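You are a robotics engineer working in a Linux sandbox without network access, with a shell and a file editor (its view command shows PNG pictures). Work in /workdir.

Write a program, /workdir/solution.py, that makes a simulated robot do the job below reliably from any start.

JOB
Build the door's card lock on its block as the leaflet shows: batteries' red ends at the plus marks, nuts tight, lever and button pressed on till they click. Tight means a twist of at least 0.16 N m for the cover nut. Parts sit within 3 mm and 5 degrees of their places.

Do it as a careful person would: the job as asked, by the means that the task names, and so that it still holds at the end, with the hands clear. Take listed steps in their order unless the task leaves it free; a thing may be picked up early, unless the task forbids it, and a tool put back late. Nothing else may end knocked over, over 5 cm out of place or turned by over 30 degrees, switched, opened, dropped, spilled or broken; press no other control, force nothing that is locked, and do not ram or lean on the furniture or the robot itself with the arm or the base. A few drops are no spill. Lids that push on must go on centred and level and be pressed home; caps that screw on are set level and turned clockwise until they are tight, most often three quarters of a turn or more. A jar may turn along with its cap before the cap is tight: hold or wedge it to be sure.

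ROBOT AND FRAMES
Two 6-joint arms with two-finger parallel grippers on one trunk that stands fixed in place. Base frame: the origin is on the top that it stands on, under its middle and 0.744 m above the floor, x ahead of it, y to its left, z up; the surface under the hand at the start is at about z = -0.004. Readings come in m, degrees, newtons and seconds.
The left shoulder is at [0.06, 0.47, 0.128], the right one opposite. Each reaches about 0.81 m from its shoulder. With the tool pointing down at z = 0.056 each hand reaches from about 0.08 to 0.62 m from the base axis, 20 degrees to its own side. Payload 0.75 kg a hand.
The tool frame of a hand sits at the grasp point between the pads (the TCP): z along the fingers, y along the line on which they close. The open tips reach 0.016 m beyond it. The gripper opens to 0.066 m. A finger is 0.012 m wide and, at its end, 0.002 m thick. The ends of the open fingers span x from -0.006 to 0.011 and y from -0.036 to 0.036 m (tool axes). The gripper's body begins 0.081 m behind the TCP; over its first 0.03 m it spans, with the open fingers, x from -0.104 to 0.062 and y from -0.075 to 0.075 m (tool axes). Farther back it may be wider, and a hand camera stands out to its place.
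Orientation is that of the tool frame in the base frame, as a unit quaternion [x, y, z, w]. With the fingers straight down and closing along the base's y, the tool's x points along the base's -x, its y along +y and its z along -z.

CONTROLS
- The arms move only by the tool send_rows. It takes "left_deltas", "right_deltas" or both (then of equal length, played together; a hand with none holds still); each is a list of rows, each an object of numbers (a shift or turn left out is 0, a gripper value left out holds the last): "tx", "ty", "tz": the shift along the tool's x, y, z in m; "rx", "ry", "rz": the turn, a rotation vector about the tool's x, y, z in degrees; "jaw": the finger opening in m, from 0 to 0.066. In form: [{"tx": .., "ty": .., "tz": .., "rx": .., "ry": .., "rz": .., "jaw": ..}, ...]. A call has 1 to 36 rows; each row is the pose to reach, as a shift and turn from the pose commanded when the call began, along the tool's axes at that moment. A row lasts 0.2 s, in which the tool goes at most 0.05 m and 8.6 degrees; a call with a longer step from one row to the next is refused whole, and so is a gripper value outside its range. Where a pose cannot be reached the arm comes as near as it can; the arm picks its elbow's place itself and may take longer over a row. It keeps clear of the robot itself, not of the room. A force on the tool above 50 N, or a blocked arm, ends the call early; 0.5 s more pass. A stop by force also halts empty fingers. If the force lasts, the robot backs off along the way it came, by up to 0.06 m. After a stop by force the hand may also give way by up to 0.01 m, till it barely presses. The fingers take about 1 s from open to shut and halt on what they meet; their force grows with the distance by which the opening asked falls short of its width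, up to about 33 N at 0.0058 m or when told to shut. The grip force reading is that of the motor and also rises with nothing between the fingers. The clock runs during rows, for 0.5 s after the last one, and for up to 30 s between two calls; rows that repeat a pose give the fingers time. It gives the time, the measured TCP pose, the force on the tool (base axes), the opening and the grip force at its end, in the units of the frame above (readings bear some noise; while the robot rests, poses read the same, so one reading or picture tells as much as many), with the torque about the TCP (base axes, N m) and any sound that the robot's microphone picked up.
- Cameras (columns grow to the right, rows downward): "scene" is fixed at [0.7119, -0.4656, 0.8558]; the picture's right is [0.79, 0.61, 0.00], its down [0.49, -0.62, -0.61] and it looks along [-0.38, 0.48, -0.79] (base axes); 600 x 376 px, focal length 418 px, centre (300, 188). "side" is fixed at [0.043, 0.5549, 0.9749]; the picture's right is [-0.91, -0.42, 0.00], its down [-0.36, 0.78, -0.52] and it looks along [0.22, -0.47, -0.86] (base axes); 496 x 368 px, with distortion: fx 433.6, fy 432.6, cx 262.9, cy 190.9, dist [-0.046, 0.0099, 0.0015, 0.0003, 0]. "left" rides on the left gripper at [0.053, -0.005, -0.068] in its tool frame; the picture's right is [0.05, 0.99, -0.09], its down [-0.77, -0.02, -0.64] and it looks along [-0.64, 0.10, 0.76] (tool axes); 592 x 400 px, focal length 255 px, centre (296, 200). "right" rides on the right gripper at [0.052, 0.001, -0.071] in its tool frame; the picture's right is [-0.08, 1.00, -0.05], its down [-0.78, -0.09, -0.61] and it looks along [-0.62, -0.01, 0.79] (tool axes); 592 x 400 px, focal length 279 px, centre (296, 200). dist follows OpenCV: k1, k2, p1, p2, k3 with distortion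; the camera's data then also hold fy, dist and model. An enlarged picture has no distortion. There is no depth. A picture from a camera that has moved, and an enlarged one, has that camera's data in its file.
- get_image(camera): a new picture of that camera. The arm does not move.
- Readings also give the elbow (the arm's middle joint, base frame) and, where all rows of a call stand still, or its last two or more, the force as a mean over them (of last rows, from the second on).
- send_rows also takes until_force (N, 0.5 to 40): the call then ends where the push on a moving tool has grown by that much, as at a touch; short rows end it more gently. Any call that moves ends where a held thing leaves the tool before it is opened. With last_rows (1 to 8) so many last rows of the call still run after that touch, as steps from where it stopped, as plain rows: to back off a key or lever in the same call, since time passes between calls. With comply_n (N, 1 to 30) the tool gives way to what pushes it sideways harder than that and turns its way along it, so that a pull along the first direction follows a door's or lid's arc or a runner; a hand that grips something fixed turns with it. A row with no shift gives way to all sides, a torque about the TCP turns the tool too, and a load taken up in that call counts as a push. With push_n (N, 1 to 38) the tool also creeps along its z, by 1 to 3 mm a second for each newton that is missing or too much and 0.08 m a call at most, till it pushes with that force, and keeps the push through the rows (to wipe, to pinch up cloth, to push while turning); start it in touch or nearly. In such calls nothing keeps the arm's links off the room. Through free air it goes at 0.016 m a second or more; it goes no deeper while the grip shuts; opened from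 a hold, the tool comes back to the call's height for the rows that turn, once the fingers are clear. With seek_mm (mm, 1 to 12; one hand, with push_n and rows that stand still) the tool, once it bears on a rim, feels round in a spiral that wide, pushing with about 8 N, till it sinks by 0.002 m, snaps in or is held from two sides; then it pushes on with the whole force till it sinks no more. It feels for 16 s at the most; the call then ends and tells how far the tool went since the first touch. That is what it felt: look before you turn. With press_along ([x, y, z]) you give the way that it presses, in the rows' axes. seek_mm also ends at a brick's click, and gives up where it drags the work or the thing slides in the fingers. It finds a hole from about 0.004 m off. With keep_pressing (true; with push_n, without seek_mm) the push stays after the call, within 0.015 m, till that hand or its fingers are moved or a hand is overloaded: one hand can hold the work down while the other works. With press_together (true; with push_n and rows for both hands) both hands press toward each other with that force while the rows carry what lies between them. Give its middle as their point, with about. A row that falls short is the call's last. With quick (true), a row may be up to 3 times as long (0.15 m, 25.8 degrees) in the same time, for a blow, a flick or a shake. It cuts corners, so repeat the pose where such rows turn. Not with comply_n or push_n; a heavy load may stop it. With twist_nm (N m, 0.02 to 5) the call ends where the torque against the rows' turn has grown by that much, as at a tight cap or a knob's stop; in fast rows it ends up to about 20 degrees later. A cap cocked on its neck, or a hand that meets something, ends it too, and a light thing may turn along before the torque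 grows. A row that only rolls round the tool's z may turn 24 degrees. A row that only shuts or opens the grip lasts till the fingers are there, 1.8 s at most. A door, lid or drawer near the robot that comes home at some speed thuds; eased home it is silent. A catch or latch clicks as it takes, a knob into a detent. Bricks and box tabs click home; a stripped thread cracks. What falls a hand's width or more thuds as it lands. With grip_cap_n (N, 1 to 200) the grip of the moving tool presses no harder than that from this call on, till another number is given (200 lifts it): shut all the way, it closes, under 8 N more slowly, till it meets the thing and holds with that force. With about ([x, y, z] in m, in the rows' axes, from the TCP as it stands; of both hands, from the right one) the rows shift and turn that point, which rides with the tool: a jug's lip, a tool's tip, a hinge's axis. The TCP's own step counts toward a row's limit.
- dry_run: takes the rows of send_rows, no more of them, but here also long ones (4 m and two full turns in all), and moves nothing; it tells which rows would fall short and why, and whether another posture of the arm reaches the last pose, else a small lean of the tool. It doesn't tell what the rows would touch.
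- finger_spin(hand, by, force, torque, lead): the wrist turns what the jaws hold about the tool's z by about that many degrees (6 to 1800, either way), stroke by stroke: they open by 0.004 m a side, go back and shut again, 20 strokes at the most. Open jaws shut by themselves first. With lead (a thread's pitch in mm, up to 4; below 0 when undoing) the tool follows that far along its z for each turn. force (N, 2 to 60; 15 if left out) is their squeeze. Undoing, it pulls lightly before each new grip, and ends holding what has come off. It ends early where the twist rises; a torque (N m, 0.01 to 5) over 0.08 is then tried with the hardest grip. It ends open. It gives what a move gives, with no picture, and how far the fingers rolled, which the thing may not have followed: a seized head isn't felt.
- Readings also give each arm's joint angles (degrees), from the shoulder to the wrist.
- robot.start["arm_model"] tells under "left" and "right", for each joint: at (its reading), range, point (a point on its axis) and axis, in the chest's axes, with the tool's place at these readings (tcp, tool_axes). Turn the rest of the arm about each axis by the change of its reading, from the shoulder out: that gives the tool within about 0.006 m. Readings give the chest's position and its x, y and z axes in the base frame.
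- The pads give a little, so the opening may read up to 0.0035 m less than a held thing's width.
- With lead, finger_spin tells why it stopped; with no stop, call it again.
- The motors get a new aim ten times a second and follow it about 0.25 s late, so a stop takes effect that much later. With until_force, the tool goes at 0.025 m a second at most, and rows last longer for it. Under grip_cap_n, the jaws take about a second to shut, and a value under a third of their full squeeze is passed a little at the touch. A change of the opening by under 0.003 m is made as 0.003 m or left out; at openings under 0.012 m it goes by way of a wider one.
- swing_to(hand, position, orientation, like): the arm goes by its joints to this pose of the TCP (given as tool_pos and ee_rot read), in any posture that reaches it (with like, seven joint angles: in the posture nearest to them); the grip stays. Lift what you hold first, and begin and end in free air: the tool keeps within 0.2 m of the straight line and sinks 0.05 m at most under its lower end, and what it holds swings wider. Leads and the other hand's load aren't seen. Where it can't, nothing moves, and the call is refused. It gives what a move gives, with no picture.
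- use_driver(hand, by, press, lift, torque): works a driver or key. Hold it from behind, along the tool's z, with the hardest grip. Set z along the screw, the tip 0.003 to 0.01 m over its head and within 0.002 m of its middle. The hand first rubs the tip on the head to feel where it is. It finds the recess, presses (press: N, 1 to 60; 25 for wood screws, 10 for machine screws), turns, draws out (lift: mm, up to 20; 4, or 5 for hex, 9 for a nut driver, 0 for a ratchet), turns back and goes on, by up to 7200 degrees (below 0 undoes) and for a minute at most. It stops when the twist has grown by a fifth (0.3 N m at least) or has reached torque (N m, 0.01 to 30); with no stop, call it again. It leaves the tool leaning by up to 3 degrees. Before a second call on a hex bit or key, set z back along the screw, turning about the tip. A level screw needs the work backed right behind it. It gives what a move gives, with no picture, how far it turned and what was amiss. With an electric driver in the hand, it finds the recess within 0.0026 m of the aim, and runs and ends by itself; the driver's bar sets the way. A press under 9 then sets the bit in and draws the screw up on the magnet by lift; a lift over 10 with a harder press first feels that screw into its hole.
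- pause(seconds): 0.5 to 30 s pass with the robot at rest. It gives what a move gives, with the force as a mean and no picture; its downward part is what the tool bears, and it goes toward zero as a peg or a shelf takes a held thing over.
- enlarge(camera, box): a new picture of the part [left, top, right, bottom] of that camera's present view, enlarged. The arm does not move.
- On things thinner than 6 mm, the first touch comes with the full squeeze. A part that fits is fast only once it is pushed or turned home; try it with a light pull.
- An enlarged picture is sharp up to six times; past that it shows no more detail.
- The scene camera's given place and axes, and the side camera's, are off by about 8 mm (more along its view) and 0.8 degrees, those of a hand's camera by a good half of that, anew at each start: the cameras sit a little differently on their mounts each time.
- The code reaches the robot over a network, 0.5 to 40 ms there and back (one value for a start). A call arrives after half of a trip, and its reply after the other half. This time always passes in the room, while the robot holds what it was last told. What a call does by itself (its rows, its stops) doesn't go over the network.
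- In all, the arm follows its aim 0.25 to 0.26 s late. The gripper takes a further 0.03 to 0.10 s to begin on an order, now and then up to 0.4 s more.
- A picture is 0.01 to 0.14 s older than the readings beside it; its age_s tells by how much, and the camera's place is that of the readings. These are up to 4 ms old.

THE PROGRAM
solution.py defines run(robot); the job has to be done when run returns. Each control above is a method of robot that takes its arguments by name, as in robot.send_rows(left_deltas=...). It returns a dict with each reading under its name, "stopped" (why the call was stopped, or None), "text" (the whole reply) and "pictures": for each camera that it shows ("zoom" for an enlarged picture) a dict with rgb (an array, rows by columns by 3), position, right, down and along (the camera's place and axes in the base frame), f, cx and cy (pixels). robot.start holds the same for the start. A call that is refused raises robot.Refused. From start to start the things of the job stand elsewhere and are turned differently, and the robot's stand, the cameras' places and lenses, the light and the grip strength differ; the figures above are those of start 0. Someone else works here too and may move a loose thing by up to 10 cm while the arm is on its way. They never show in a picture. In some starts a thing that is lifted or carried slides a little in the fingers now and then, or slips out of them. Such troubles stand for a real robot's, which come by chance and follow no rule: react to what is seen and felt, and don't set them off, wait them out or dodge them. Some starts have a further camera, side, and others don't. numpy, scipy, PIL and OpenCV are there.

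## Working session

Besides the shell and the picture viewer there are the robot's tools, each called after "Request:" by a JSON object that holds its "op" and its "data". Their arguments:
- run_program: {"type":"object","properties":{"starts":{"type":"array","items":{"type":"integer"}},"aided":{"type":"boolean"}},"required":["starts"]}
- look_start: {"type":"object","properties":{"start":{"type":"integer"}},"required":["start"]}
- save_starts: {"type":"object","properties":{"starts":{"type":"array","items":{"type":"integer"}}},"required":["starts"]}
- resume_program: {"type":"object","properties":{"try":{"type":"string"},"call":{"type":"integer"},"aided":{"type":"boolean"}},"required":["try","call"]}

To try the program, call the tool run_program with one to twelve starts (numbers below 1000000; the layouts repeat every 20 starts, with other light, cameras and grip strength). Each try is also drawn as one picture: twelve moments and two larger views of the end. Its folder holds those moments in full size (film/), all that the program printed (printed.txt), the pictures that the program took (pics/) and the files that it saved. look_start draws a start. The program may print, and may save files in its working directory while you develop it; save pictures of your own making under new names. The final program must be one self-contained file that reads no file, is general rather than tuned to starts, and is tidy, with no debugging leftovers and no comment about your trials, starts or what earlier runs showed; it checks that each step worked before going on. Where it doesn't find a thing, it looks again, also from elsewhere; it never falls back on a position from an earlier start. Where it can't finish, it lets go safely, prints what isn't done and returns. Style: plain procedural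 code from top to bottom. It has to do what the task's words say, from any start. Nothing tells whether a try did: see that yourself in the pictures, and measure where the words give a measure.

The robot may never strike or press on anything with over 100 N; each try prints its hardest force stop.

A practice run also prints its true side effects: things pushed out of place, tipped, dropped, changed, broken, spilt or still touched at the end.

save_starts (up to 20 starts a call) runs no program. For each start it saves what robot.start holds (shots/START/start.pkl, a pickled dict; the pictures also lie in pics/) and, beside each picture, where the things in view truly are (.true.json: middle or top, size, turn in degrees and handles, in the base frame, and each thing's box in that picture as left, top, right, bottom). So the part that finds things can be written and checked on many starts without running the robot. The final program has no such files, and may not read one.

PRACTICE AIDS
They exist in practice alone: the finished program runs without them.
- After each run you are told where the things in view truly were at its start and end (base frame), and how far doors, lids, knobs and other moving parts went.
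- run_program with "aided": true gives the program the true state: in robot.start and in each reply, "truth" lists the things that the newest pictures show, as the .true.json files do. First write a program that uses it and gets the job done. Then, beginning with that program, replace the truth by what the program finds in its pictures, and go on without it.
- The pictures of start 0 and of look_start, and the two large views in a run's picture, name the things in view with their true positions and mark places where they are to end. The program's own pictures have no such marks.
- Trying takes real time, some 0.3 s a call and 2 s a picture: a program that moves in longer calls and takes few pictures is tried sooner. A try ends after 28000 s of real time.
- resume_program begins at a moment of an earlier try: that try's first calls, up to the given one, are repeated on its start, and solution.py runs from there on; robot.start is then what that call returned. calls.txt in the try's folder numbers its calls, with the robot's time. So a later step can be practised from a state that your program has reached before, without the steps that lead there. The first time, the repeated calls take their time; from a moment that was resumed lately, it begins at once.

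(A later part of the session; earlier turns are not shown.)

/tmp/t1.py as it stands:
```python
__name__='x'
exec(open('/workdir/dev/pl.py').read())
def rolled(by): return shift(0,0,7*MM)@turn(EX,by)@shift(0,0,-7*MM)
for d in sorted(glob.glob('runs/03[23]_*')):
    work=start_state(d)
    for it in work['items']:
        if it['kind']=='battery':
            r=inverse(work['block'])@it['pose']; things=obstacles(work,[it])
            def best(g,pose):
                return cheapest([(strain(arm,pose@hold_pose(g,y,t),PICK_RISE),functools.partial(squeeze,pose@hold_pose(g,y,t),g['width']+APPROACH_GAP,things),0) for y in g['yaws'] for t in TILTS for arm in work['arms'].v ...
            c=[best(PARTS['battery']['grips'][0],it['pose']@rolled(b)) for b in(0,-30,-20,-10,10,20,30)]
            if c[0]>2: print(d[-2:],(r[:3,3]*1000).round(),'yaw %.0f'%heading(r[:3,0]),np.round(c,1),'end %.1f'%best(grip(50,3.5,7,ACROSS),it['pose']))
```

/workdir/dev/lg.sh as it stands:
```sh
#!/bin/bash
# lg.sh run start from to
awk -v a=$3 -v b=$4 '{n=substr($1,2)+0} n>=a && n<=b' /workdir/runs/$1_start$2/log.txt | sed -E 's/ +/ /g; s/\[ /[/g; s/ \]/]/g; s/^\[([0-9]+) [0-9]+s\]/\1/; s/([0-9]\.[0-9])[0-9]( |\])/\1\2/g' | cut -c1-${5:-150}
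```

```bash
cd /workdir && cat src/g_plan.py src/d_parts.py
```

```text
# ---------------------------------------------------------------- choosing holds and ways

FINGER_TIP, PAD_MIDDLE, PAD_HALF = 16 * MM, 3 * MM, 6 * MM
PICK_RISE, APPROACH_GAP, RELEASE_GAP = 48 * MM, 13 * MM, 5 * MM
TILTS = tuple(range(-56, 57, 8))


def body_of(item):
    return PARTS[item['kind']]['body']


def middle_of(kind, pose):
    return carry(pose, np.array(PARTS[kind]['middle']) * MM)


def hand_of(opening):
    return hand_bulk(round(min(opening, OPEN) / MM))


def obstacles(work, skip=()):
    """The shapes and poses of all that stands on the table, but for the items to skip."""
    fixed = [(body, work['board']) for body in (BOARD, TABLE, FIXTURES, LEAFLET)] + [(BLOCK, work['block']), (ROBOT_FEET, np.eye(4))]
    loose = [item for item in work['items'] if item['pose'] is not None and not any(item is other for other in skip)]
    return fixed + [(body_of(item), item['pose']) for item in loose]


def on_board(work, points):
    """How far inside the board's edge each point lies, seen from above."""
    return -outside(carry(inverse(work['board']), np.reshape(points, (-1, 3))) * (1, 1, 0), {'planes': BOARD['planes'][:, :4]})


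def rested(work, kind, pose):
    """The pose raised or lowered till the part touches the board or the table."""
    points = carry(pose, PARTS[kind]['body']['points'])
    ground = work['board'][2, 3] + np.where(on_board(work, points) > 0, BOARD_TOP, TABLE_TOP) * MM
    return shift(0, 0, (ground - points[:, 2]).max()) @ pose


def hold_pose(grip, yaw, tilt):
    """The tool's pose in the part's frame, leaning by tilt about the line on which the fingers close."""
    slant = np.radians(tilt)
    depth = max((grip['at'][2] - grip['low'] - PAD_HALF * abs(np.sin(slant))) / max(np.cos(slant), 0.5), 3 * MM)
    return shift(grip['at']) @ turn(EZ, yaw) @ turn(EY, tilt) @ DOWN @ shift(-PAD_MIDDLE, 0, depth - FINGER_TIP)


def tip_height(tool):
    return carry(tool, [(PAD_MIDDLE + x, 0, FINGER_TIP) for x in (-PAD_HALF, PAD_HALF)])[:, 2].min()


def drawn_back(hold, pose, ground):
    """A hold on a tipped part at a pose, drawn back till the fingertips clear the ground."""
    return hold @ shift(0, 0, min(tip_height(pose @ hold) - ground - 0.8 * MM, 0) / max(-(pose @ hold)[2, 2], 0.5))


def lifted(tool, height):
    """The tool's pose moved up, as nearly straight as the plane between the fingers allows."""
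    return shift(unit(EZ - tool[:3, 1] * tool[2, 1]) * height) @ tool


def strain(arm, tool, rise, roll=0):
    """A cost for the arm's posture at a pose and at a rise above it; infinite if one is out of reach or leaves no room to roll."""
    cost = (angle(tool[:3, 2], -EZ) / 25) ** 2
    for pose in (tool, lifted(tool, rise)):
        q = joints_for(arm, pose)
        if min(joint_room(q), JOINT_HIGH[5] - arm['sense'] * q[5] - roll) < 2:
            return np.inf
        cost += (max(58 - q[2], 0) / 18) ** 2 + (max(20 - min((q - JOINT_LOW).min(), (JOINT_HIGH - q).min()), 0) / 18) ** 2
    return cost


def barred(arm, tool, opening):
    """Whether the robot would keep the hand from coming so near to its own shoulder.

    A dry run tells.  It goes by the opening that the fingers have, so the pose is tried farther in by what they are yet to open."""
    if joints_for(arm, tool)[2] < 128:
        return False
    if not arm['held'] and arm['opening'] > 36 * MM:
        set_jaw(arm, 30 * MM)
    inward = unit(arm['shoulder'] * (1, 1, 0) - tool[:3, 3])
    wider = np.sign(inward @ tool[:3, 1]) * max(min(opening, OPEN) - arm['opening'], 0) / 2
    q = joints_for(arm, shift(7 * MM * inward) @ tool @ shift(0, wider, 0))
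    key = tuple(np.round(2 * q))
    if key not in arm['barred']:
        way = [*np.linspace(arm['command'], raised(arm, q, 0.12), 12)[1:], q]
        rows = rows_between(forward(arm, arm['command']), [forward(arm, stop) for stop in way])
        arm['barred'][key] = f' {len(rows)} (' in ask(arm, 'dry_run', **{arm['name'] + '_deltas': rows})['text']
    return arm['barred'][key]


def squeeze(arm, tool, opening, things):
    """A cost for how little room the hand has at a pose and on its way up; infinite if it would touch."""
    hand = hand_of(opening)
    if clearance(hand, tool, things, 1 * MM) < 0.2 * MM:
        return np.inf
    room = min(clearance(hand, lifted(tool, height), things, 7 * MM) for height in (6 * MM, 20 * MM, 45 * MM, 80 * MM))
    return np.inf if room < 0.5 * MM or barred(arm, tool, opening) else (7 - room / MM) ** 2 / 8


def approach(arm, tool, width, things):
    """The cost of coming round a part of this width, and the opening for it: a narrower one where there is no room for the usual."""
    for spare, cost in ((APPROACH_GAP, 0), (APPROACH_GAP / 2, 3)):
        cost += squeeze(arm, tool, width + spare, things)
        if cost < np.inf:
            break
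    return cost, min(width + spare, OPEN)


def cheapest(options):
    """The best of some options (cost, further cost, choice); the further cost is a function, called only where it can matter."""
    best = (np.inf, None)
    for cost, further, choice in sorted(options, key=lambda option: option[0]):
        if cost >= best[0]:
            break
        best = min(best, (cost + further(), choice), key=lambda pair: pair[0])
    return best


def seats_for(work, item, goal, hold):
    """The poses that count as the goal, with a cost for each: turned by the part's symmetry, and leaning where that may be."""
    turned = [goal['pose'] @ turn(EZ, yaw) for yaw in range(0, 360, PARTS[item['kind']]['period'] or 15)]
    leaning = [(1 + (by / 16) ** 2, rested(work, item['kind'], pose @ turn(hold[:3, 1], by))) for pose in turned for by in goal.get('leans', ())]
    return [(0, pose) for pose in turned] + leaning


def best_seat(work, arm, item, goal, hold, width):
    """The best pose in which to put down a part that is held like this, with its cost."""
    nested = [other for other in work['items'] if item['kind'] == 'battery' and other['step'] is not None]
    things = obstacles(work, [item] + nested)
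    return cheapest([(cost + strain(arm, pose @ hold, goal['hover'], goal.get('roll', 0)), functools.partial(squeeze, arm, pose @ hold, width + RELEASE_GAP, things), pose)
                     for cost, pose in seats_for(work, item, goal, hold)])


def best_move(work, item, start, goal):
    """The best way to carry a part from a pose to a goal, with its cost: the arm, the grip and the tool's pose on the part."""
    things, period, known, options = obstacles(work, [item]), PARTS[item['kind']]['period'] or 15, {}, []
    ground, tipped = carry(start, body_of(item)['points'])[:, 2].min(), start[2, 2] < 0.7

    def further(arm, grip, hold, key):
        if key not in known:
            known[key] = best_seat(work, arm, item, goal, hold, grip['width'])[0]
        return known[key] + (approach(arm, start @ hold, grip['width'], things)[0] if known[key] < np.inf else 0)

    for grip in PARTS[item['kind']]['grips']:
        for yaw in grip['yaws'] if grip['fits'] or 'seat' not in goal else ():
            if tipped and abs((start @ turn(EZ, yaw))[2, 1]) > 0.2:
                continue
            for tilt in goal.get('tilts', TILTS):
                hold = drawn_back(hold_pose(grip, yaw, tilt), start, ground) if tipped else hold_pose(grip, yaw, tilt)
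                failures = sum(close_to(start @ hold, failed, 15 * MM, 20) for failed in work['failed holds'])
                for arm in work['arms'].values():
                    later = functools.partial(further, arm, grip, hold, (arm['name'], grip['width'], tilt, yaw % period))
                    options.append((strain(arm, start @ hold, PICK_RISE) + 4 * failures, later, (arm, grip, hold)))
    return cheapest(options)


def free_spots(work, item, tip=0):
    """Poses in which the part would rest on the flat, upright or tipped, clear of all else: a few between the arms and one before each."""
    kind, body = item['kind'], body_of(item)
    things = [thing for thing in obstacles(work, [item]) if thing[0] is not BOARD and thing[0] is not TABLE]
    places = sorted(((x, y) for x in np.arange(0.13, 0.36, 0.015) for y in np.arange(-0.12, 0.121, 0.03)), key=lambda p: np.hypot(p[0] - 0.24, p[1] / 2))
    spots = []
    for ahead, aside, count in ((0, 0, 3), (0.08, 0.26, 1), (0.08, -0.26, 1)):
        for yaw in range(0, 360 if tip else PARTS[kind]['period'] or 1, 45):
            found, facing = [], turn(EZ, heading(work['block'][:3, 0]) + yaw) @ turn(EY, tip)
            for x, y in places:
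                if len(found) < count and all(np.linalg.norm((x + ahead, y + aside) - carry(other, body['middle'])[:2]) > 0.05 for other in found):
                    pose = rested(work, kind, shift(x + ahead, y + aside, 0) @ facing @ shift(-body['middle']))
                    inside = on_board(work, carry(pose, body['points']))
                    if (inside.min() > 2 * MM or inside.max() < -15 * MM) and clearance(body, pose, things) > 18 * MM:
                        found.append(pose)
            spots += found
    return spots


def best_way(work, item, start, goal):
    """The best way from a pose to a goal, straight or by way of standing on a free spot: its cost, its first move and where that ends."""
    best = (*best_move(work, item, start, goal), goal)
    if best[0] > 9:
        leans = (-24, -12, 12, 24) if start[2, 2] < 0.7 and item['kind'] != 'spindle' else ()
        onward = [(best_move(work, item, pose, goal)[0], pose) for pose in free_spots(work, item)]
        for later, pose in sorted(onward, key=lambda pair: pair[0]):
            if later + 4 < best[0]:
                stop = {'pose': pose, 'hover': 30 * MM, 'leans': leans}
                cost, move = best_move(work, item, start, stop)
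                best = min(best, (cost + later + 3, move, stop), key=lambda way: way[0])
    return best


def plan_move(work, item, goal):
    """The next carry that brings a part towards its goal, or None: the arm, the grip, the tool's pose on the part and where it ends.

    A tipped part that is hard to right as it lies is first laid down elsewhere."""
    best = best_way(work, item, item['pose'], goal)
    if best[0] > 22 and item['pose'][2, 2] < 0.7:
        for pose in free_spots(work, item, PARTS[item['kind']].get('tips', [0])[0]):
            stop = {'pose': pose, 'hover': 30 * MM, 'tilts': range(-160, 161, 8)}
            cost, move = best_move(work, item, item['pose'], stop)
            if cost + 15 < best[0]:
                best = min(best, (cost + best_way(work, item, pose, goal)[0] + 3, move, stop), key=lambda way: way[0])
    return (*best[1], best[2]) if best[0] < np.inf else None


def raised(arm, q, height):
    """A posture that holds the hand higher by about so much."""
    straight_up = joints_for(arm, shift(0, 0, height) @ tool_at(arm, q))
    if joint_room(straight_up) > 8:
        return straight_up
    back = np.degrees(height / np.linalg.norm(tool_at(arm, q)[:2, 3] - arm['shoulder'][:2]))
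    return np.clip(q + (0, -back, 0, 0, back, 0), JOINT_LOW, JOINT_HIGH)


def rise(arm, height):
    """Takes the hand up, as straight as the arm allows."""
    try:
        glide(arm, lifted(tool_at(arm), height), 0.008, free=False)
    except Trouble:
        follow(arm, sweep(arm, arm['q'], raised(arm, arm['q'], height)), free=False)


def travel(work, arm, goal):
    """Takes the hand to a pose by a way that keeps it and its load clear of everything."""
    other = next(a for a in work['arms'].values() if a is not arm)
    things = obstacles(work, [arm['held']['item']] if arm['held'] else []) + [(hand_of(OPEN), tool_at(other))]
    if not arm['held'] and arm['opening'] > arm['jaw'] + 4 * MM:
        set_jaw(arm, arm['jaw'])
    bodies = [(hand_of(max(arm['opening'], arm['jaw'])), np.eye(4))]
    if arm['held']:
        bodies.append((body_of(arm['held']['item']), arm['held']['pose']))

    def room(q):
        return min(clearance(body, tool_at(arm, q) @ place, things, 20 * MM) for body, place in bodies)

    if arm['lost'] and room(arm['q']) > 10 * MM:
        regain_track(arm)
    arm['trim'] = np.eye(4)
    start, end = arm['q'], joints_for(arm, goal)
    if joint_room(end) < 0:
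        raise Trouble('a pose is out of reach')
    need, routes = min(20 * MM, 0.9 * room(start), 0.9 * room(end)), []
    for first, last in ((0, 0), (0, 0.06), (0.06, 0), (0.06, 0.06), (0.12, 0.06), (0.06, 0.12), (0.12, 0.12), (0.2, 0.2)):
        stops = [start] + [raised(arm, q, height) for q, height in ((start, first), (end, last)) if height] + [end]
        path = [q for a, b in zip(stops, stops[1:]) for q in sweep(arm, a, b)]
        routes.append((min(map(room, path)), path))
        if routes[-1][0] >= need:
            break
    least, path = max(routes, key=lambda route: route[0])
    if least < min(need, 4 * MM):
        raise Trouble('there is no clear way for the hand')
    if follow(arm, path)['stopped']:
        raise Trouble('the hand met something on its way')
    arm['parked'] = False


def parking_pose(arm):
    return shift(0.29, 0.42 * arm['side'], 0.21) @ turn(EZ, -20 * arm['side']) @ DOWN


def park(work, arm):
    if not arm.get('parked'):
        travel(work, arm, parking_pose(arm))
        arm['parked'] = True


def take_turn(work, arm):
    """Gets the other arm out of this one's way."""
    park(work, next(a for a in work['arms'].values() if a is not arm))

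# ---------------------------------------------------------------- the lock's parts and the work board
# The block's frame has its origin on the middle of the steel plate, x towards the battery end and the label at -y.
# Each part's frame sits at its foot and is turned as the part is in the finished lock.

BOARD_TOP, TABLE_TOP, COVER_TOP = -46, -57, 29
SPINDLE_STAND = (-240, 50)
NUT_PITCH = 0.8 * MM
TWIST_LEAST, TWIST_AIM = 0.16, 0.205  # N m: what counts as tight, and that with a margin
SPINDLE_X, BOLT_X, STUD_X, HOLDER_X, SLOT_PITCH, SPINDLE_DEPTH = -55, -102, 136, 87, 17.8, 20


def pin(x, y, size, height, tip, foot=0):
    return [disc(x, y, size, foot, height - 2, rims='' if foot else 'bottom'), round_hole(x, y, tip, height)]


BLOCK = shape(
    box(0, 0, 340, 110, BOARD_TOP, -2, 1.5, 'top sides'), box(0, 0, 292.1, 55.1, -2, 0, 0, 'top'),
    patch(SPINDLE_X, 0, 8.7, 8.7, 0), *pin(BOLT_X, 0, 5.9, 38, 3.6),
    *[p for x in (-STUD_X, STUD_X) for p in [disc(x, 0, 8.9, 0, 26), *pin(x, 0, 4.9, 39, 3, 26)]],
    *[p for x, y in ((-12, 14), (-12, -14), (24, 18), (24, -18), (53.5, 0), (120.5, 0)) for p in pin(x, y, 3.9, 9, 1.6)])
BOARD = shape(box(0, -60, 778, 328, TABLE_TOP, BOARD_TOP))
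TABLE = shape(box(0, 0, 3000, 3000, TABLE_TOP - 40, TABLE_TOP, 0, 'bottom'))
FIXTURES = shape(
    box(*SPINDLE_STAND, 32, 32, BOARD_TOP, BOARD_TOP + 22), box(-316, -175, 12, 30, BOARD_TOP, BOARD_TOP + 22),
    *[box(x, y + side, 6, 3, BOARD_TOP, BOARD_TOP + 3) for x in (226, 264) for y in (-50, 0, 50) for side in (-7.5, 7.5)])
LEAFLET = shape(*[moved(piece, shift(0, 110 * MM, TABLE_TOP * MM) @ turn(EX, -30)) for piece in (box(0, 6, 426, 12, 0, 302), box(0, 60, 330, 120, 0, 302))])
ROBOT_FEET = shape(disc(0, 0, 116, -20, 10), disc(0, 0, 106, 0, 52), box(0, 0, 76, 76, 0, 110), disc(-15, 0, 70, 110, 200), *[p for y in (470, -470) for p in (
    box(60, y, 218, 218, -20, 2), disc(60, y, 218, 0, 14), disc(60, y, 136, 0, 75), disc(60, y, 116, 75, 170))])


def holder_shape():
    pieces = [box(0, 0, 54.4, 54, 0, 3.7, 0, 'bottom')]
    for side in (1, -1):
        pieces += [box(side * 27.25, 0, 2.6, 54.1, 0, 15.4), box(0, side * 26.2, 52, 1.7, 0, 10.3, 0, 'top'),
                   box(0, side * 8.9, 52, 2.45, 0, 10.1, 0, 'top'), box(side * 33.2, 0, 9.2, 15.2, 0, 3.3, 0, 'top'),
                   round_hole(side * 33.5, 0, 6, 3.3)]
    for y, plus in ((SLOT_PITCH, 17.2), (0, -17.2), (-SLOT_PITCH, 17.2)):
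        pieces += [patch(plus, y, 13.5, 11.2, 3.8), patch(-plus, y, 8.4, 2.2, 3.8)]
    return shape(*pieces)


def cover_shape():
    """The strokes printed on the reader fix the cover lengthwise when its holes are out of view."""
    strokes = ((6, -10.5, -7.5), (31.1, -14.5, -3.3), (43.1, -14.5, -3.3), (45.5, -12.5, -5.3), (53.9, -10.5, -7.5),
               *[(x, 7, 11) for x in (15.8, 26.5, 33.5, 44.2)])
    return shape(box(0, 0, 300.3, 63.1, 0, 30.8), box(30, 0, 84.8, 35.9, 28, 41.5, 3),
                 *[round_hole(x, 0, size, 30.8) for x, size in ((-STUD_X, 6.4), (BOLT_X, 8.8), (SPINDLE_X, 13.3), (STUD_X, 6.4))],
                 *[mark(line((x, y0, 41.4), (x, y1, 41.4), EZ, EZ)) for x, y0, y1 in strokes])


def nut_shape():
    slopes = np.radians(np.arange(5, 35, 6))
    out = np.c_[np.sin(slopes), 0 * slopes, np.cos(slopes)]
    dome = mark(edge_rows(15.9 * out + 1.1 * EZ, np.cross(EY, out), out @ turn(EZ, 15)[:3, :3], out @ turn(EZ, -15)[:3, :3], 0.01))
    knurl = mark(line((10, 0.35, 1), (10, 0.35, 13), EX, EX)[::3])
    return shape(disc(0, 0, 19.8, 0, 14.2, rims='bottom'), toothed(20.1, 19.15, 24, 0.26, 0.8, 14.2), round_hole(0, 0, 17.85, 14.2),
                 round_hole(0, 0, 5.6, 0, -EZ), *[moved(piece, turn(EZ, by)) for by in range(0, 360, 30) for piece in (dome, knurl)])


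def lever_shape():
    """The lever mirrors too much to be fitted by its tones, so it goes by hue; its short ends count twice."""
    handle = box(0, -44.4, 21.2, 110.3, 22, 36, 3)
    ends = mark(handle['edges'][np.abs(handle['edges'][:, 3]) > 0.9])
    return dict(shape(disc(0, 0, 42, 0, 3.4), disc(0, 0, 24, 8, 22, rims=''), handle, ends), by='hues')


def grip(width, low, height, yaws, x=0, y=0, fits=True):
    """A way to hold a part: the fingers close at these yaws, bear on it at this height and reach down to low.

    fits says that the part can go into the lock in this grip; any other serves only to move it to a free spot."""
    return {'width': width * MM, 'low': low * MM, 'at': np.array([x, y, height]) * MM, 'yaws': yaws, 'fits': fits}


ALONG, ACROSS, ROUND = (0, 180), (90, 270), tuple(np.arange(0, 360, 15))

# period: the turn about z that leaves a part as it was, 0 for any.  twins: further turns that leave it looking nearly so.
# middle: its middle (mm).  tips, overhangs: the tilts at which it can also rest, on the flat and over the board's edge.
# socket: the size of a blind hole in its foot, and the height of the opposite face.  top: where it is pressed home.
PARTS = {
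    'spindle': {
        'body': shape(box(0, 0, 7.7, 7.7, 0, 68, 0, 'sides bottom'), patch(0, 0, 7.3, 7.3, 68)),
        'period': 90, 'middle': (0, 0, 34), 'tips': (90,), 'grips': [grip(8, 50, 58, ALONG + ACROSS)]},
    'cassette': {
        'body': shape(disc(0, 0, 43.8, 0, 11.2, rims='bottom'), round_hole(0, 0, 42.5, 12), patch(0, 0, 8.7, 8.7, 12)),
        'period': 90, 'twins': (22.5, 45, 67.5), 'middle': (0, 0, 6), 'overhangs': (16, 24, 32), 'weight': 0.8, 'grips': [grip(44, 2, 7, ROUND)]},
    'bush': {
        'body': shape(disc(0, 0, 24, 0, 13), round_hole(0, 0, 6.85, 13)),
        'period': 0, 'middle': (0, 0, 6.5), 'tips': (90,), 'overhangs': (30, 42), 'grips': [grip(24, 2.5, 8, ROUND)]},
    'wheel': {
        'body': shape(disc(0, 0, 31, 0, 12, rims=''), toothed(32.1, 28.15, 16, 0.26, 0.75, 12), patch(0, 0, 8.7, 8.7, 12)),
        'period': 90, 'twins': (22.5, 45, 67.5), 'middle': (0, 0, 6), 'overhangs': (23, 33),
        'grips': [grip(31, 2, 7, tuple(np.arange(11.25, 360, 22.5)))]},
    'motor': {
        'body': shape(box(0, 0, 21.8, 39.8, 0, 5.8), box(0, 0, 21.8, 18.8, 5.9, 21, 3.85), round_hole(0, 14.05, 5.65, 5.8),
                      round_hole(0, -14.05, 5.65, 5.8)),
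        'period': 180, 'middle': (0, 0, 10.5), 'overhangs': (18, 30), 'grips': [grip(19, 11, 14.5, ALONG), grip(22, 8, 13.5, ACROSS)]},
    'circuit': {
        'body': shape(box(0, 0, 35.6, 47.7, 0, 4), box(-2, 0, 18, 22, 4, 17, 1), box(13.5, 0, 6.8, 17.8, 4, 10.9),
                      round_hole(0, 18, 5.9, 4), round_hole(0, -18, 5.9, 4),
                      *[patch(x, y, 4.1, 2.1, 4.9) for x in (-14, -8, 10) for y in (-20, -15, 15, 20)]),
        'period': 360, 'twins': (180,), 'middle': (0, 0, 8.5), 'overhangs': (14, 23),
        'grips': [grip(22, 7, 12, ALONG, -2), grip(18, 11.5, 14.5, ACROSS, -2, fits=False)]},
    'holder': {
        'body': holder_shape(), 'period': 360, 'twins': (90, 180, 270), 'middle': (0, 0, 7.7), 'overhangs': (11, 18),
        'grips': [grip(54, 2, 6.5, ALONG), grip(57, 6, 11, ACROSS, fits=False)]},
    'battery': {
        'body': shape(*[moved(p, shift(0, 0, 7 * MM) @ turn(EY, 90)) for p in (disc(0, 0, 14, -25, 23.9), band(14, 12))]),
        'period': 360, 'twins': (180,), 'middle': (0, 0, 7), 'overhangs': (16,),
        'grips': [grip(14, 3.5, 7, ALONG), grip(50, 3, 7, ACROSS, fits=False), *[grip(14, 2.5, 7, ALONG, x, fits=False) for x in (-18, 18)]],
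        'top': grip(0, 14, 14, ALONG)},
    'cover': {
        'body': cover_shape(), 'period': 360, 'middle': (0, 0, 21), 'weight': 4.5, 'grips': [grip(36, 32.5, 36.5, ALONG, 4)]},
    'nut': {
        'body': nut_shape(), 'period': 0, 'twins': (5, 10), 'middle': (0, 0, 8.5), 'tips': (90, 126, 180), 'overhangs': (36,),
        'socket': (5.6, 14.2), 'grips': [grip(20, 3, 8.5, ROUND)]},
    'lever': {
        'body': lever_shape(), 'period': 360, 'middle': (0, -39.5, 18), 'tips': (8, 16, 23), 'weight': 1.5, 'grips': [grip(22, 23, 29, ACROSS, 0, -16)],
        'top': grip(0, 36, 36, ROUND, 0, -8)},
    'button': {
        'body': shape(disc(0, 0, 21.9, 0, 12, rims='bottom'), disc(0, 0, 25.9, 11.5, 23, 2.3), round_hole(0, 0, 22.5, 23),
                      round_hole(0, 0, 6.6, 0, -EZ)),
        'period': 0, 'middle': (0, 0, 11.5), 'tips': (80, 180), 'overhangs': (32,), 'socket': (6.6, 23),
        'grips': [grip(26, 10, 17, ROUND)], 'top': grip(0, 23, 23, ROUND)},
}


def dots(xs, ys, z):
    return np.array([(x, y, z) for x in xs for y in ys]) * MM


# Shares of red, green and blue light, and points of each part that show them.
HUES = {'red': (0.72, 0.13, 0.15), 'brass': (0.55, 0.34, 0.11), 'blue': (0.1, 0.27, 0.63), 'plain': (0.33, 0.35, 0.32), 'green': (0.23, 0.51, 0.26)}
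PAINT = {
    'spindle': [('plain', dots((-1, 1), (-1, 1), 68))],
    'cassette': [('plain', dots((-12, 12), (-12, 0, 12), 12))],
    'bush': [('red', dots((-6, 6), (-5, 0, 5), 9))],
    'wheel': [('plain', dots((-8, 8), (-7, 0, 7), 12))],
    'motor': [('brass', dots((-7, 7), (-17, 17), 5.8)), ('plain', dots((-5, 5), (-3, 3), 21))],
    'circuit': [('plain', dots((-6, 2), (-6, 6), 17))],
    'holder': [('red', dots((13, 21), (-21, -14.5, 14.5, 21), 4)), ('plain', dots((-4, 4), (-18, 0, 18), 4))],
    'battery': [('blue', dots((-20, -12, -4, 4), (0,), 7)), ('red', dots((17, 20), (-2, 2), 10))],
    'cover': [('brass', dots((-120, -80, -35, 90, 115), (-18, 18), 31)), ('plain', dots((0, 20, 40, 60), (-10, 10), 42))],
    'nut': [('plain', dots((-4, 4), (-4, 0, 4), 11))],
    'lever': [('brass', dots((-6, 6), (-92, -70, -48, -26, 0), 30))],
    'button': [('brass', ring(0, 0, 20, 21)[::4, :3])],
}
# The score above which a sighting of each kind is trusted.  Half of it will do for want of a better one.
SURE = {'spindle': 0.42, 'cassette': 0.36, 'bush': 0.46, 'wheel': 0.44, 'motor': 0.44, 'circuit': 0.34, 'holder': 0.38, 'battery': 0.38,
        'cover': 0.45, 'nut': 0.3, 'lever': 0.34, 'button': 0.3}


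def finger_pieces(opening, sections, edges=range(12)):
    """Both fingers in the tool's frame, from their sections: x from and to, y from and to beyond the pad, z."""
    pieces = []
    for side in (1, -1):
        rings = [(np.array([[x1, y0, z], [x0, y0, z], [x0, y1, z], [x1, y1, z]]) + (0, opening / 2 / MM, 0)) * (1, side, 1)
                 for x0, x1, y0, y1, z in sections]
        pieces += [wedge(a, b, edges) for a, b in zip(rings, rings[1:])]
    return pieces


FINGER = ((-1.2, 8.65, 0, 1.5, 16), (-14.4, 15.7, 3.7, 17.6, -20), (-21, 19, 7, 33, -42), (-24, 25, 8, 27, -62))


@functools.lru_cache(maxsize=None)
def hand_bulk(millimetres):
    """The fingers at this opening with their pads, their rail, the gripper's body, its camera and the wrist."""
    sections = ((-2.5, 9, 0, 2, 16), (-15, 17, 0, 19, -20), (-24, 25, 0, 28, -42), (-30, 30, 0, 30, -56), (-24, 24, 0, 30, -78))
    return shape(*finger_pieces(millimetres * MM, sections), box(0, 0, 26, 160, -105, -71), box(-8, 0, 66, 52, -91, -81),
                 box(-42, 0, 148, 52, -146, -91), box(48, 0, 40, 30, -100, -64), disc(0, 0, 70, -250, -146))


def step(kind, x, y, z, entry, yaw=0, **more):
    """A step of the leaflet: where the part's foot ends up (mm), how far above that it meets its pin or hole, and how hard it is pressed."""
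    return {'kind': kind, 'seat': shift(x * MM, y * MM, z * MM) @ turn(EZ, yaw), 'entry': entry * MM, 'hover': (entry + 20) * MM,
            'forces': (14, 22, 28), **more}


STEPS = [
    step('spindle', SPINDLE_X, 0, -SPINDLE_DEPTH, SPINDLE_DEPTH),
    step('cassette', SPINDLE_X, 0, 0, 68 - SPINDLE_DEPTH, on='spindle'),
    step('bush', BOLT_X, 0, 0, 38),
    step('wheel', SPINDLE_X, 0, 12, 56 - SPINDLE_DEPTH, on='spindle'),
    step('motor', -12, 0, 0, 9),
    step('circuit', 24, 0, 0, 9),
    step('holder', HOLDER_X, 0, 0, 9),
    # A battery is let go with the fingertips above the slot's walls, where they cannot wedge and lift the holder, and is then pressed home.
    *[step('battery', HOLDER_X, side * SLOT_PITCH, 3, 13, 0 if side else 180, on='holder', lowest=14.2 * MM, bite=2 * MM,
           tilts=range(-32, 33, 8), forces=(2,)) for side in (1, 0, -1)],
    step('cover', 0, 0, -2, 24, hover=72 * MM, first_view=2, then=13 * MM, play=1.7 * MM),
    *[step('nut', side * STUD_X, 0, COVER_TOP, 10, tilts=(0,), bite=2.5 * MM, roll=140, forces=()) for side in (1, -1)],
    step('lever', SPINDLE_X, 0, COVER_TOP, 39 - SPINDLE_DEPTH, on='spindle', clicks=True, droops=(4, 8), forces=(3, 10, 18, 26)),
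    step('button', BOLT_X, 0, COVER_TOP, 9, clicks=True, forces=(3, 10, 18, 26))]
```

```bash
cd /workdir && cat dev/t1.py dev/pl.py dev/hooks.py dev/x6.py dev/x4.py; grep -H TROUBLE runs/041_*/log.txt | cut -c1-170
```

```text
exec(open('/workdir/dev/pl.py').read().split("if __name__")[0])
import collections
def why(work,item,tilts=TILTS):
    things=obstacles(work,[item]); names=['board','table','fix','leaf','block','feet']+[i['kind'] for i in work['items'] if i is not item and i['pose'] is not None]
    for grip in PARTS[item['kind']]['grips']:
        for yaw in grip['yaws']:
            for arm in work['arms'].values():
                row=[]
                for tilt in tilts:
                    T=item['pose']@hold_pose(grip,yaw,tilt); s=strain(arm,T,PICK_RISE)
                    if s==np.inf: row.append('-'); continue
                    hand=hand_of(grip['width']+APPROACH_GAP); c=[min(clearance(hand,lifted(T,h),[t],0.007)+(0.001 if h==0 else 0) for h in (0,.006,.02,.045,.08)) for t in things]
                    row.append('%s%.0f'%(names[np.argmin(c)][:4],min(c)*1000) if min(c)<0.0005 else 'BAR' if barred(arm,T) else 'ok')
                if set(row)!={'-'}: print(' w%.0f yaw %d %s'%(grip['width']*1000,yaw,arm['name'][0]),' '.join(row))
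if __name__=='__main__':
  for d,n,xy in (('78',7,(504,-170)),('89',7,(509,-80)),('85',5,(206,477)),('85',13,(221,377))):
    work=start_state('runs/038_start'+d); simulate(work,99,n)
    item=min(work['items'],key=lambda i:np.linalg.norm(i['pose'][:2,3]*1000-xy)); print(d,item['kind'],'in block',(inverse(work['block'])@item['pose'])[:3,3]*1000,heading((inverse(work['block'])@item['pose'])[:3,0])); why(work,item)
exec(open('/workdir/dev/rp.py').read())
import time,sys,copy
def start_state(d):
    f=sorted(glob.glob(d+'/state_*_0.pkl'),key=lambda f:int(f.split('_')[-2]))[-1]
    return relink(pickle.load(open(f,'rb')))
def simulate(work,first=0,last=15,quiet=False):
    out=[]
    for n,step in enumerate(STEPS[:last]):
        items=[i for i in work['items'] if i['kind']==step['kind'] and i['step'] is None and i['pose'] is not None]
        if not items: out.append(step['kind']+':absent'); continue
        item=items[0]; goal=goal_of(work,step)
        if n>=first:
            s=step['kind'][:4]+':'
            for k in range(5):
                p=plan_move(work,item,goal)
                if p is None: s+='NONE%s'%(item['pose'][:2,3]*1000).round(); break
                arm,grip,hold,stop=p; c=best_move(work,item,item['pose'],stop)[0]
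                s+='%s%.0f'%(arm['name'][0].upper(),c)+('e' if grip['width']>0.045 and item['kind']=='battery' else '')
                if stop is goal: break
                seat=best_seat(work,arm,item,stop,hold,grip['width'])[1]
                item['pose']=rested(work,item['kind'],seat@lean(EZ,stop['pose'][:3,2]@seat[:3,:3]))
            out.append(s)
        item['pose'],item['step']=work['block']@step['seat'],step
    return out+[str([(a['robot'].n,getattr(a['robot'],'j',0)) for a in work['arms'].values()])]
if __name__=='__main__':
    for d in sys.argv[1:]:
        t=time.time(); print(d[-2:],' '.join(simulate(start_state(d))),'%.0fs'%(time.time()-t),flush=True)
import pickle, time, traceback, os
np.set_printoptions(precision=2,suppress=True,linewidth=200)
LOG=open('log.txt','w'); STATE={'n':0,'t':0,'calls':0,'truth':{},'draw':True}; MOVES=[]
def log(*a): print(f"[{STATE['calls']} {STATE['t']:.0f}s]",*a,file=LOG,flush=True)
def mmdeg(g): return np.r_[g[:3]*1000,np.degrees(g[3:])]
def drawn(pic,items,screens=(),tag=''):
    im=cv2.cvtColor(pic['rgb'],cv2.COLOR_RGB2BGR); cols=[(255,0,255),(0,255,255),(255,255,0),(0,128,255),(0,255,0)]
    for k,it in enumerate(items):
        body,pose=it[:2]; P,A,_=seen_edges(body,pose,it[2] if len(it)>2 else screens); P=carry(pose,P); at=project(pic,P)
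        for u,z in zip(at,P[:,2]):
            if z>0 and np.abs(u).max()<5000: cv2.circle(im,(int(round(u[0]*16)),int(round(u[1]*16))),12,cols[k%5],-1,cv2.LINE_AA,4)
    STATE['n']+=1; name=f"o{STATE['calls']:04d}_{tag}.jpg"; cv2.imwrite(name,np.ascontiguousarray(im[::-1,::-1]),[1,88]); return name
class Spy:
    def __init__(s,r): s.r=r; s.start=r.start; s.Refused=r.Refused
    def __getattr__(s,k):
        f=getattr(s.r,k)
        def g(**kw):
            STATE['calls']+=1; r=f(**kw); STATE['last']=r
            if r.get('truth'): STATE['truth']=r['truth']
            if 't' in r: STATE['t']=r['t']
            if k in('get_image','enlarge'): STATE['npic']=STATE.get('npic',0)+1
            if k not in('get_image','enlarge','dry_run'):
                extra=[l for l in r['text'].splitlines() if not l.startswith(('t:','left_','right_','chest','stops so','left joints','right joints'))]
                if extra or r.get('stopped') or any(o in kw for o in('seek_mm','push_n','torque')) or 'sound' in r['text'].lower() or 'heard' in r['text'].lower(): log('   reply',k,{a:b for a,b in kw.items() if 'deltas' not in a},r.get('stopped'),' | '.join(extra)[:400])
            return r
        return g
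def wrapfn(name):
    def deco(w):
        f=globals()[name]; globals()[name]=lambda *a,**k: w(f,*a,**k)
    return deco
def rel(work,pose): return mmdeg(gap(np.eye(4),inverse(work['block'])@pose))
def shares(): s=STATE['shares'] or [0]; return '%.2f/%.2f'%(s[0],max(s[1:],default=0))
@wrapfn('snap')
def _(f,*a,**k):
    STATE['pic']=f(*a,**k); STATE['fits']=[]
    if 'work' in STATE:
        with open('snaps.pkl','ab') as o: pickle.dump(dict(call=STATE['calls'],npic=STATE['npic'],arm=a[0]['name'],f=STATE['pic']['f'],centre=STATE['pic']['centre'],work=bare(STATE['work'])),o)
    return STATE['pic']
@wrapfn('fit')
def _(f,pics,body,pose,screens=(),*a,**k):
    r=f(pics,body,pose,screens,*a,**k); STATE['fit']=(body,r[0],screens); STATE['share']=r[1]; STATE.setdefault('shares',[]).append(r[1]); return r
@wrapfn('plan_move')
def _(f,work,item,goal):
    t=time.process_time(); r=f(work,item,goal)
    if r is None: log('plan',item['kind'],'NONE',item['pose'][:3,3],'tilt %.0f'%angle(item['pose'][:3,2],EZ),'cpu %.1f'%(time.process_time()-t)); return r
    arm,grip,hold,stop=r
    log('plan',item['kind'],arm['name'],'w',grip['width']*1000,'tilt %.0f'%np.degrees(np.arcsin(-hold[2,0])),'direct' if stop is goal else ('via',stop['pose'][:3,3]),'q',joints_for(arm,item['pose']@hold).round(),'cpu %.1f'%(time.process_time()-t)); return r
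@wrapfn('measure')
def _(f,work,arm,item):
    p=item['pose']; r=f(work,arm,item)
    log(' measure',item['kind'],r,'share %.2f'%item.get('measured',0),'moved',mmdeg(gap(p,item['pose'])),'tilt %.1f'%angle(item['pose'][:3,2],EZ),'rest %.1f'%((item['pose'][2,3]-rested(work,item['kind'],item['pose'])[2,3])*1000))
    drawn(STATE['pic'],[(body_of(item),inverse(camera_at(arm))@item['pose'])],screens_for(work,arm,item['pose'][:3,3],[item]),'m_'+item['kind']); return r
@wrapfn('measure_held')
def _(f,arm,pic):
    h=arm['held']; p=h['pose']; STATE['shares']=[]
    try: return f(arm,pic)
    finally:
        STATE['fit']=(body_of(h['item']),inverse(arm['mount'])@h['pose'],[finger_screen(arm)]); log(' held share',shares(),'open %.1f'%(arm['opening']*1000),'moved',mmdeg(gap(p,h['pose']))); STATE['fits'].append(STATE['fit']); drawn(pic,STATE['fits'],tag='h_'+h['item']['kind'])
@wrapfn('measure_lock')
def _(f,work,arm,pic,*a):
    p=tool_at(arm); STATE['shares']=[]
    try: return f(work,arm,pic,*a)
    finally:
        STATE['fit']=(STATE['fit'][0],inverse(camera_at(arm))@work['block'],STATE['fit'][2]); s=shares(); STATE['shares']=[]; log(' lock share',s,'trim',mmdeg(gap(p,tool_at(arm)))); STATE['fits'].append(STATE['fit']); drawn(pic,STATE['fits'],tag='h_'+arm['held']['item']['kind'] if arm['held'] else 'c')
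@wrapfn('glide')
def _(f,arm,goal,pace=0.012,free=True,**k):
    r=f(arm,goal,pace,free,**k); log('  glide' if free else '  feel ','err',mmdeg(gap(goal,tool_at(arm))),'F',arm['force'],'z %.1f'%(tool_at(arm)[2,3]*1000)); return r
@wrapfn('travel')
def _(f,work,arm,goal):
    t=STATE['t']; r=f(work,arm,goal); log('  travel',arm['name'],'err',mmdeg(gap(goal,tool_at(arm))),'q',arm['q'].round(),'took %.0f'%(STATE['t']-t)); return r
@wrapfn('measure_seated')
def _(f,work,arm,item,seat,d):
    sc,p=r=f(work,arm,item,seat,d)
    log('SEATED',item['kind'],'share',shares(),'score %.2f'%sc,'off',mmdeg(gap(seat,nearest_turn(item['kind'],p,seat))),arm['clicked'])
    drawn(STATE['pic'],STATE['fits']+[(body_of(item),inverse(camera_at(arm))@work['block']@p,STATE['fit'][2])],tag='c_'+item['kind']); return r
@wrapfn('do_step')
def _(f,work,step):
    n=[s is step for s in STEPS].index(True); save(work,str(n)); log('STEP',n,step['kind'],'cpu %.0f'%time.process_time())
    try: return f(work,step)
    except Trouble as e: log('TROUBLE',e,[fr.name for fr in traceback.extract_tb(e.__traceback__) if fr.name[0] not in '_<']); raise
@wrapfn('new_view')
def _(f,work,arm,pic):
    v=f(work,arm,pic); v['call']=STATE['calls']; STATE['views'].append(v); return v
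@wrapfn('find_parts')
def _(f,work,*a):
    lost=missing(work); STATE['views']=[]; t=time.process_time()
    try: return f(work,*a)
    finally:
        V=[]
        for v in STATE['views']:
            pic=v['picture']; name=f"v{v['call']:04d}_pan.jpg"; cv2.imwrite(name,pic['rgb'][...,::-1],[1,95,cv2.IMWRITE_JPEG_SAMPLING_FACTOR,cv2.IMWRITE_JPEG_SAMPLING_FACTOR_444])
            V.append(dict(file=name,tag='pan',f=pic['f'],centre=pic['centre'],arm=v['arm']['name'],q=v['arm']['q'],sightings=v['sightings']))
        pickle.dump(V,open(f"views_{STATE['calls']}.pkl",'wb')); sc={id(p):s for v in V for s,k,p in v['sightings']}
        log('FOUND',len(V),'views cpu %.0f'%(time.process_time()-t),'; '.join(i['kind']+(' NONE' if i['pose'] is None else ' %.2f %s t%.0f'%(sc.get(id(i['pose']),1),(middle_of(i['kind'],i['pose'])*1000).round().astype(int),angle(i['pose'][:3,2],EZ))) for i in lost))
def bare(work): return dict(work,arms={n:{k:v for k,v in a.items() if k not in('robot','barred')} for n,a in work['arms'].items()},views=[],calls=STATE['calls'])
def save(work,tag):
    STATE['work']=work
    pickle.dump(bare(work),open(f"state_{STATE['calls']}_{tag}.pkl",'wb'))
def restore(robot):
    import base64,zlib
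    work=pickle.loads(zlib.decompress(base64.b64decode(SAVED)))
    for a in work['arms'].values(): a['robot']=robot; a.setdefault('load',0); a.setdefault('barred',{}); a.setdefault('lost',True); a['lag']*=np.abs(a['lag']).max()<0.6
    work.setdefault('failed holds',[]); work.setdefault('holds',[])
    STATE['calls']=work.get('calls',CALL0); return work
CALL0=0
FORCES=[]
@wrapfn('drive')
def _(f,arm,aims,**k):
    r=f(arm,aims,**k); FORCES.append((arm['name'],arm['q'].copy(),arm['command'].copy(),arm['force'].copy(),np.array(r[arm['name']+'_wrist_torque']),arm['way'].copy())); return r
@wrapfn('press')
def _(f,arm,goal,force):
    r=f(arm,goal,force); log('  PRESS',force,'err',mmdeg(gap(goal,tool_at(arm))),'F',arm['force']); return r
@wrapfn('relax')
def _(f,arm):
    T=tool_at(arm); r=f(arm); log('  relax moved',mmdeg(gap(T,tool_at(arm))),'F',arm['force']); return r
@wrapfn('twist_on')
def _(f,arm,n):
    r=f(arm,n)
    if n==0: STATE.setdefault('tw',[]).append(round(r,2)); return r
    log('  twist %.3f'%r,'q6 %.1f'%arm['q'][5],tool_at(arm)[:3,3]*1000,'open %.1f'%(arm['opening']*1000),'F',arm['force']); return r
@wrapfn('reach_back')
def _(f,work,arm,item):
    log('  stroke end q6 %.0f'%arm['q'][5],'nut in tool',(inverse(tool_at(arm))@item['pose'])[:3,3]*1000,'open %.1f'%(arm['opening']*1000),'F',arm['force'],np.array(STATE.pop('tw',[]))[::2])
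    try: return f(work,arm,item)
    finally: log('  nut share %.2f'%STATE['share'],rel(work,item['pose'])[:3]); drawn(STATE['pic'],[STATE['fit']],tag='n')
@wrapfn('set_jaw')
def _(f,arm,o,*a):
    r=f(arm,o,*a)
    if 'work' in STATE: log('  jaw %.1f -> %.1f'%(o*1000,arm['opening']*1000),'tips %.1f'%((tip_height(tool_at(arm))-STATE['work']['block'][2,3])*1000),'F',arm['force'])
    return r
@wrapfn('run')
def _(f,robot):
    try: f(Spy(robot))
    except Exception: log(traceback.format_exc()); print('CRASH')
    log('END cpu %.0f'%time.process_time())
def run(robot):
    robot=Spy(robot); work=restore(robot); work.setdefault('board',work['block'])
    for i in work['items']:
        i.setdefault('measured',0); i.setdefault('last seen',None)
        if i['step']: i['step']=next(s for s in STEPS if s['kind']==i['kind'] and np.allclose(s['seat'][:2,3],i['step']['seat'][:2,3],atol=0.003))
    if globals().get('RESYNC'):
        for a in work['arms'].values(): read(a,robot.start); a['parked']=False; a['jaw']=a['opening']; regain_track(a)
    try:
        for step in STEPS[FIRST:LAST]: see_through(work,step)
    except Exception as e: log(traceback.format_exc()); print('FAILED',e)
    save(work,'end')
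runs/041_start100/log.txt:[172 332s] TROUBLE the motor has moved ['do_step', 'bring', 'take_hold']
runs/041_start100/log.txt:[176 342s] TROUBLE the motor is not where it was ['do_step', 'bring', 'take_hold']
runs/041_start105/log.txt:[123 244s] TROUBLE the bush is not where it was ['do_step', 'bring', 'take_hold']
runs/041_start107/log.txt:[420 743s] TROUBLE the nut has not caught its thread ['do_step', 'tighten', 'try_thread']
runs/041_start107/log.txt:[435 770s] TROUBLE the nut is not where it was ['do_step', 'bring', 'take_hold']
runs/041_start107/log.txt:[458 805s] TROUBLE the lock can't be made out ['do_step', 'bring', 'insert', 'come_over']
runs/041_start107/log.txt:[472 841s] TROUBLE the nut is not where it was ['do_step', 'bring', 'take_hold']
runs/041_start107/log.txt:[480 856s] TROUBLE the nut is not where it was ['do_step', 'bring', 'take_hold']
runs/041_start109/log.txt:[528 803s] TROUBLE the nut is not where it was ['do_step', 'bring', 'take_hold']
runs/041_start109/log.txt:[814 1168s] TROUBLE the nut won't get tight ['do_step', 'tighten']
runs/041_start116/log.txt:[680 726s] TROUBLE no hand can take the battery as it lies ['do_step', 'bring', 'take_hold']
runs/041_start116/log.txt:[694 842s] TROUBLE no hand can take the battery as it lies ['do_step', 'bring', 'take_hold']
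runs/041_start116/log.txt:[708 956s] TROUBLE no hand can take the battery as it lies ['do_step', 'bring', 'take_hold']
runs/041_start116/log.txt:[722 1067s] TROUBLE no hand can take the battery as it lies ['do_step', 'bring', 'take_hold']
runs/041_start116/log.txt:[736 1180s] TROUBLE no hand can take the battery as it lies ['do_step', 'bring', 'take_hold']
runs/041_start90/log.txt:[193 367s] TROUBLE the circuit is not where it was ['do_step', 'bring', 'take_hold']
runs/041_start91/log.txt:[365 648s] TROUBLE the cover slipped out of the fingers ['do_step', 'bring', 'insert', 'come_over', 'travel', 'follow', 'drive']
runs/041_start97/log.txt:[244 438s] TROUBLE the holder is not in the fingers as it should be ['do_step', 'bring', 'take_hold', 'check_grip']
```

```bash
cd /workdir && cp -r src src_ctx10 && dev/lg.sh 041 107 405 432 200; echo; grep -h "PRESS -5" runs/041_*/log.txt runs/038_*/log.txt | cut -c1-150
```

```text
405 glide err [1.1 0.2 -0.1 0.1 0.0 -0.2] F [-1.5 -1.3 0.6] z 24.9
406 jaw 0.0 -> 18.1 tips -43.1 F [-2.2 -2.2 0.]
407 feel err [-0.6 -0.6 -0.1 -0.0 0.1 0.6] F [0.4 0.9 -6.5] z 36.7
408 glide err [-0.4 0.1 -1.6 -0.0 0.0 0.0] F [1.9 0.3 -6.1] z 71.2
409 held share 0.72/0.7 open 18.1 moved [0.2 0.0 -0.1 0.0 0.3 -0.4]
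410 travel right err [-0.1 -2.7 -1.1 -0.0 0.0 0.0] q [47. 25. 74. 3. 81. -55.] took 5
411 held share 0.68/0.6 open 18.1 moved [0.0 0.0 0.0 -0.1 0.0 -0.1]
411 lock share 0.66/0.6 trim [-0.1 0.5 0.8 -0.3 -0.1 0.0]
412 glide err [0.3 -0.3 0.3 -0.3 -0.1 -0.1] F [1.2 1.3 2.9] z 118.1
413 held share 0.68/0.6 open 18.1 moved [0.0 0.0 -0.0 -0.0 0.0 -0.0]
413 lock share 0.63/0.0 trim [0.2 0.2 0.3 -0.0 -0.0 0.0]
414 glide err [-1.1 1.1 -3.2 -0.0 0.0 0.1] F [2.5 2.4 2.6] z 111.3
415 glide err [-1.2 0.9 -2.5 0.0 0.0 0.1] F [2.4 2.5 2.1] z 109.6
416 feel err [0.1 0.5 1.4 0.1 0.0 -0.2] F [3.4 2.7 8.1] z 105.2
417 jaw 0.0 -> 18.1 tips 37.1 F [1.8 2.8 8.]
420 PRESS -5 err [-0.2 0.9 3.9 -0. -0. -0.1] F [-6.1 -6.2 -15.9]
420 TROUBLE the nut has not caught its thread ['do_step', 'tighten', 'try_thread']
421 jaw 0.0 -> 18.1 tips 40.6 F [-5.1 -5.3 -16.5]
422 feel err [-7.9 8.0 -13. -0.8 1.1 1.0] F [1.4 5.5 -20.2] z 140.7
423 reply send_rows {} stopped in row 20 (right hand): the force on the tool passed its limit at 64 N (the readings are from after the stop); the commanded pose is now the measured one stopped in row 
424 jaw 0.0 -> 17.4 tips 29.8 F [-0.6 -3.1 -2.1]
425 feel err [3.0 -1.9 -14.2 -1.6 0.7 -0.5] F [3.1 6. -21.8] z 128.5
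427 reply send_rows {} stopped in row 8 (right hand): the force on the tool passed its limit at 70 N (the readings are from after the stop); the commanded pose is now the measured one stopped in row 8
428 jaw 0.0 -> 17.8 tips 29.7 F [-2.8 -7.4 -6.4]
429 feel err [4.0 -1.1 -11.8 -1.3 0.4 -0.3] F [2.9 5.1 -21.5] z 130.8
431 reply send_rows {} stopped in row 8 (right hand): the force on the tool passed its limit at 72 N (the readings are from after the stop); the commanded pose is now the measured one stopped in row 8
431 STEP 11 nut cpu 79
432 plan nut right w 20.0 tilt 0 direct q [44. -18. 152. 2. 46. 21.] cpu 0.0

[449 795s]   PRESS -5 err [ 0.   -0.    0.31 -0.07  0.07 -0.1 ] F [ 9.8 10.1 -7. ]
[655 1105s]   PRESS -5 err [ 0.08  0.3   0.38 -0.07  0.07  0.04] F [  6.   -4.4 -10.2]
[442 724s]   PRESS -5 err [-0.1  -0.2   0.31 -0.02  0.14 -0.11] F [  0.1  -0.9 -11.2]
[597 993s]   PRESS -5 err [ 0.   0.1  0.2  0.  -0.  -0.1] F [ -1.7   1.9 -13.3]
[577 872s]   PRESS -5 err [-1.29  0.3   0.3  -0.07  0.06  0.01] F [ -0.5  -1.  -13.8]
[684 1073s]   PRESS -5 err [-0.01 -0.08  0.08  0.03 -0.13 -0.13] F [  2.   -2.2 -13.3]
[412 735s]   PRESS -5 err [-0.1  0.1  0.  -0.  -0.   0.1] F [  2.3   2.8 -10.6]
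[557 1003s]   PRESS -5 err [-0.   -0.1  -0.11  0.07  0.07 -0.2 ] F [ 3.5 -3.  -7.9]
[420 743s]   PRESS -5 err [-0.29  0.93  3.9  -0.   -0.   -0.1 ] F [ -6.1  -6.2 -15.9]
[576 854s]   PRESS -5 err [-0.6   0.31  0.9  -0.    0.   -0.1 ] F [ -5.7  -5.4 -16.9]
[831 1199s]   PRESS -5 err [-0.   0.1 -0.  -0.   0.   0. ] F [ 3.2  2.1 -6.8]
[871 1269s]   PRESS -5 err [-0.08  0.1   0.32  0.08 -0.06 -0.03] F [ -2.5   1.8 -16.1]
[405 724s]   PRESS -5 err [-0.09 -0.01  0.1   0.15 -0.13 -0.12] F [  3.9   4.8 -13. ]
[551 988s]   PRESS -5 err [-0.1  -0.01  0.18 -0.2  -0.09 -0.07] F [ -0.4   0.3 -13.6]
[451 780s]   PRESS -5 err [-0.1  0.1  0.   0.   0.  -0. ] F [ -3.6  -2.7 -14.5]
[610 1060s]   PRESS -5 err [-0.   -0.1  -0.11  0.06  0.08  0.1 ] F [ 4.1 -4.4 -7.3]
[423 755s]   PRESS -5 err [-0.2  -0.1   0.1   0.07  0.07 -0.11] F [  6.6   6.9 -10.6]
[554 999s]   PRESS -5 err [-0.1  -0.11  0.01  0.08 -0.06 -0.03] F [ 4.2 -3.4 -8.3]
[466 784s]   PRESS -5 err [ 0.1 -0.   0.2  0.  -0.  -0.1] F [ 4.   2.8 -6.7]
[626 1065s]   PRESS -5 err [-0.1  -0.1   0.   -0.07 -0.07  0.2 ] F [ -2.5   2.2 -12.3]
[597 801s]   PRESS -5 err [-0.01 -0.01  0.08 -0.07 -0.06 -0.07] F [  1.3   0.4 -10.8]
[709 1014s]   PRESS -5 err [ 0.   0.1  0.1 -0.  -0.   0.4] F [ -0.5   0.8 -11.2]
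[430 796s]   PRESS -5 err [ 0.    0.2   0.67 -0.09  0.2   0.08] F [ -1.1  -0.3 -13.6]
[577 1078s]   PRESS -5 err [ 0.09  0.09  0.3  -0.07  0.06 -0.07] F [ 1.9 -2.1 -8.8]
[435 780s]   PRESS -5 err [ 0.01  0.4   0.7  -0.   -0.   -0.1 ] F [ -3.5  -1.6 -16.2]
[595 1064s]   PRESS -5 err [ 0.  -0.   0.1 -0.   0.  -0. ] F [  2.8  -1.2 -10.4]
[407 734s]   PRESS -5 err [-0.    0.    0.    0.07 -0.07  0.01] F [ -1.5  -0.7 -14.2]
[549 998s]   PRESS -5 err [ 0.01 -0.01  0.12  0.08 -0.06 -0.02] F [ 7.4 -5.3 -3.5]
[462 852s]   PRESS -5 err [0. 0. 0. 0. 0. 0.] F [ -1.9  -2.6 -15. ]
[563 1052s]   PRESS -5 err [ 0.   0.   0.1 -0.   0.  -0.1] F [  4.2  -3.7 -10.9]
[411 765s]   PRESS -5 err [-0.1  0.2 -0.1  0.   0.  -0. ] F [  0.2   0.3 -13.9]
[548 1024s]   PRESS -5 err [0. 0. 0. 0. 0. 0.] F [ -1.3   1.9 -14.9]
```

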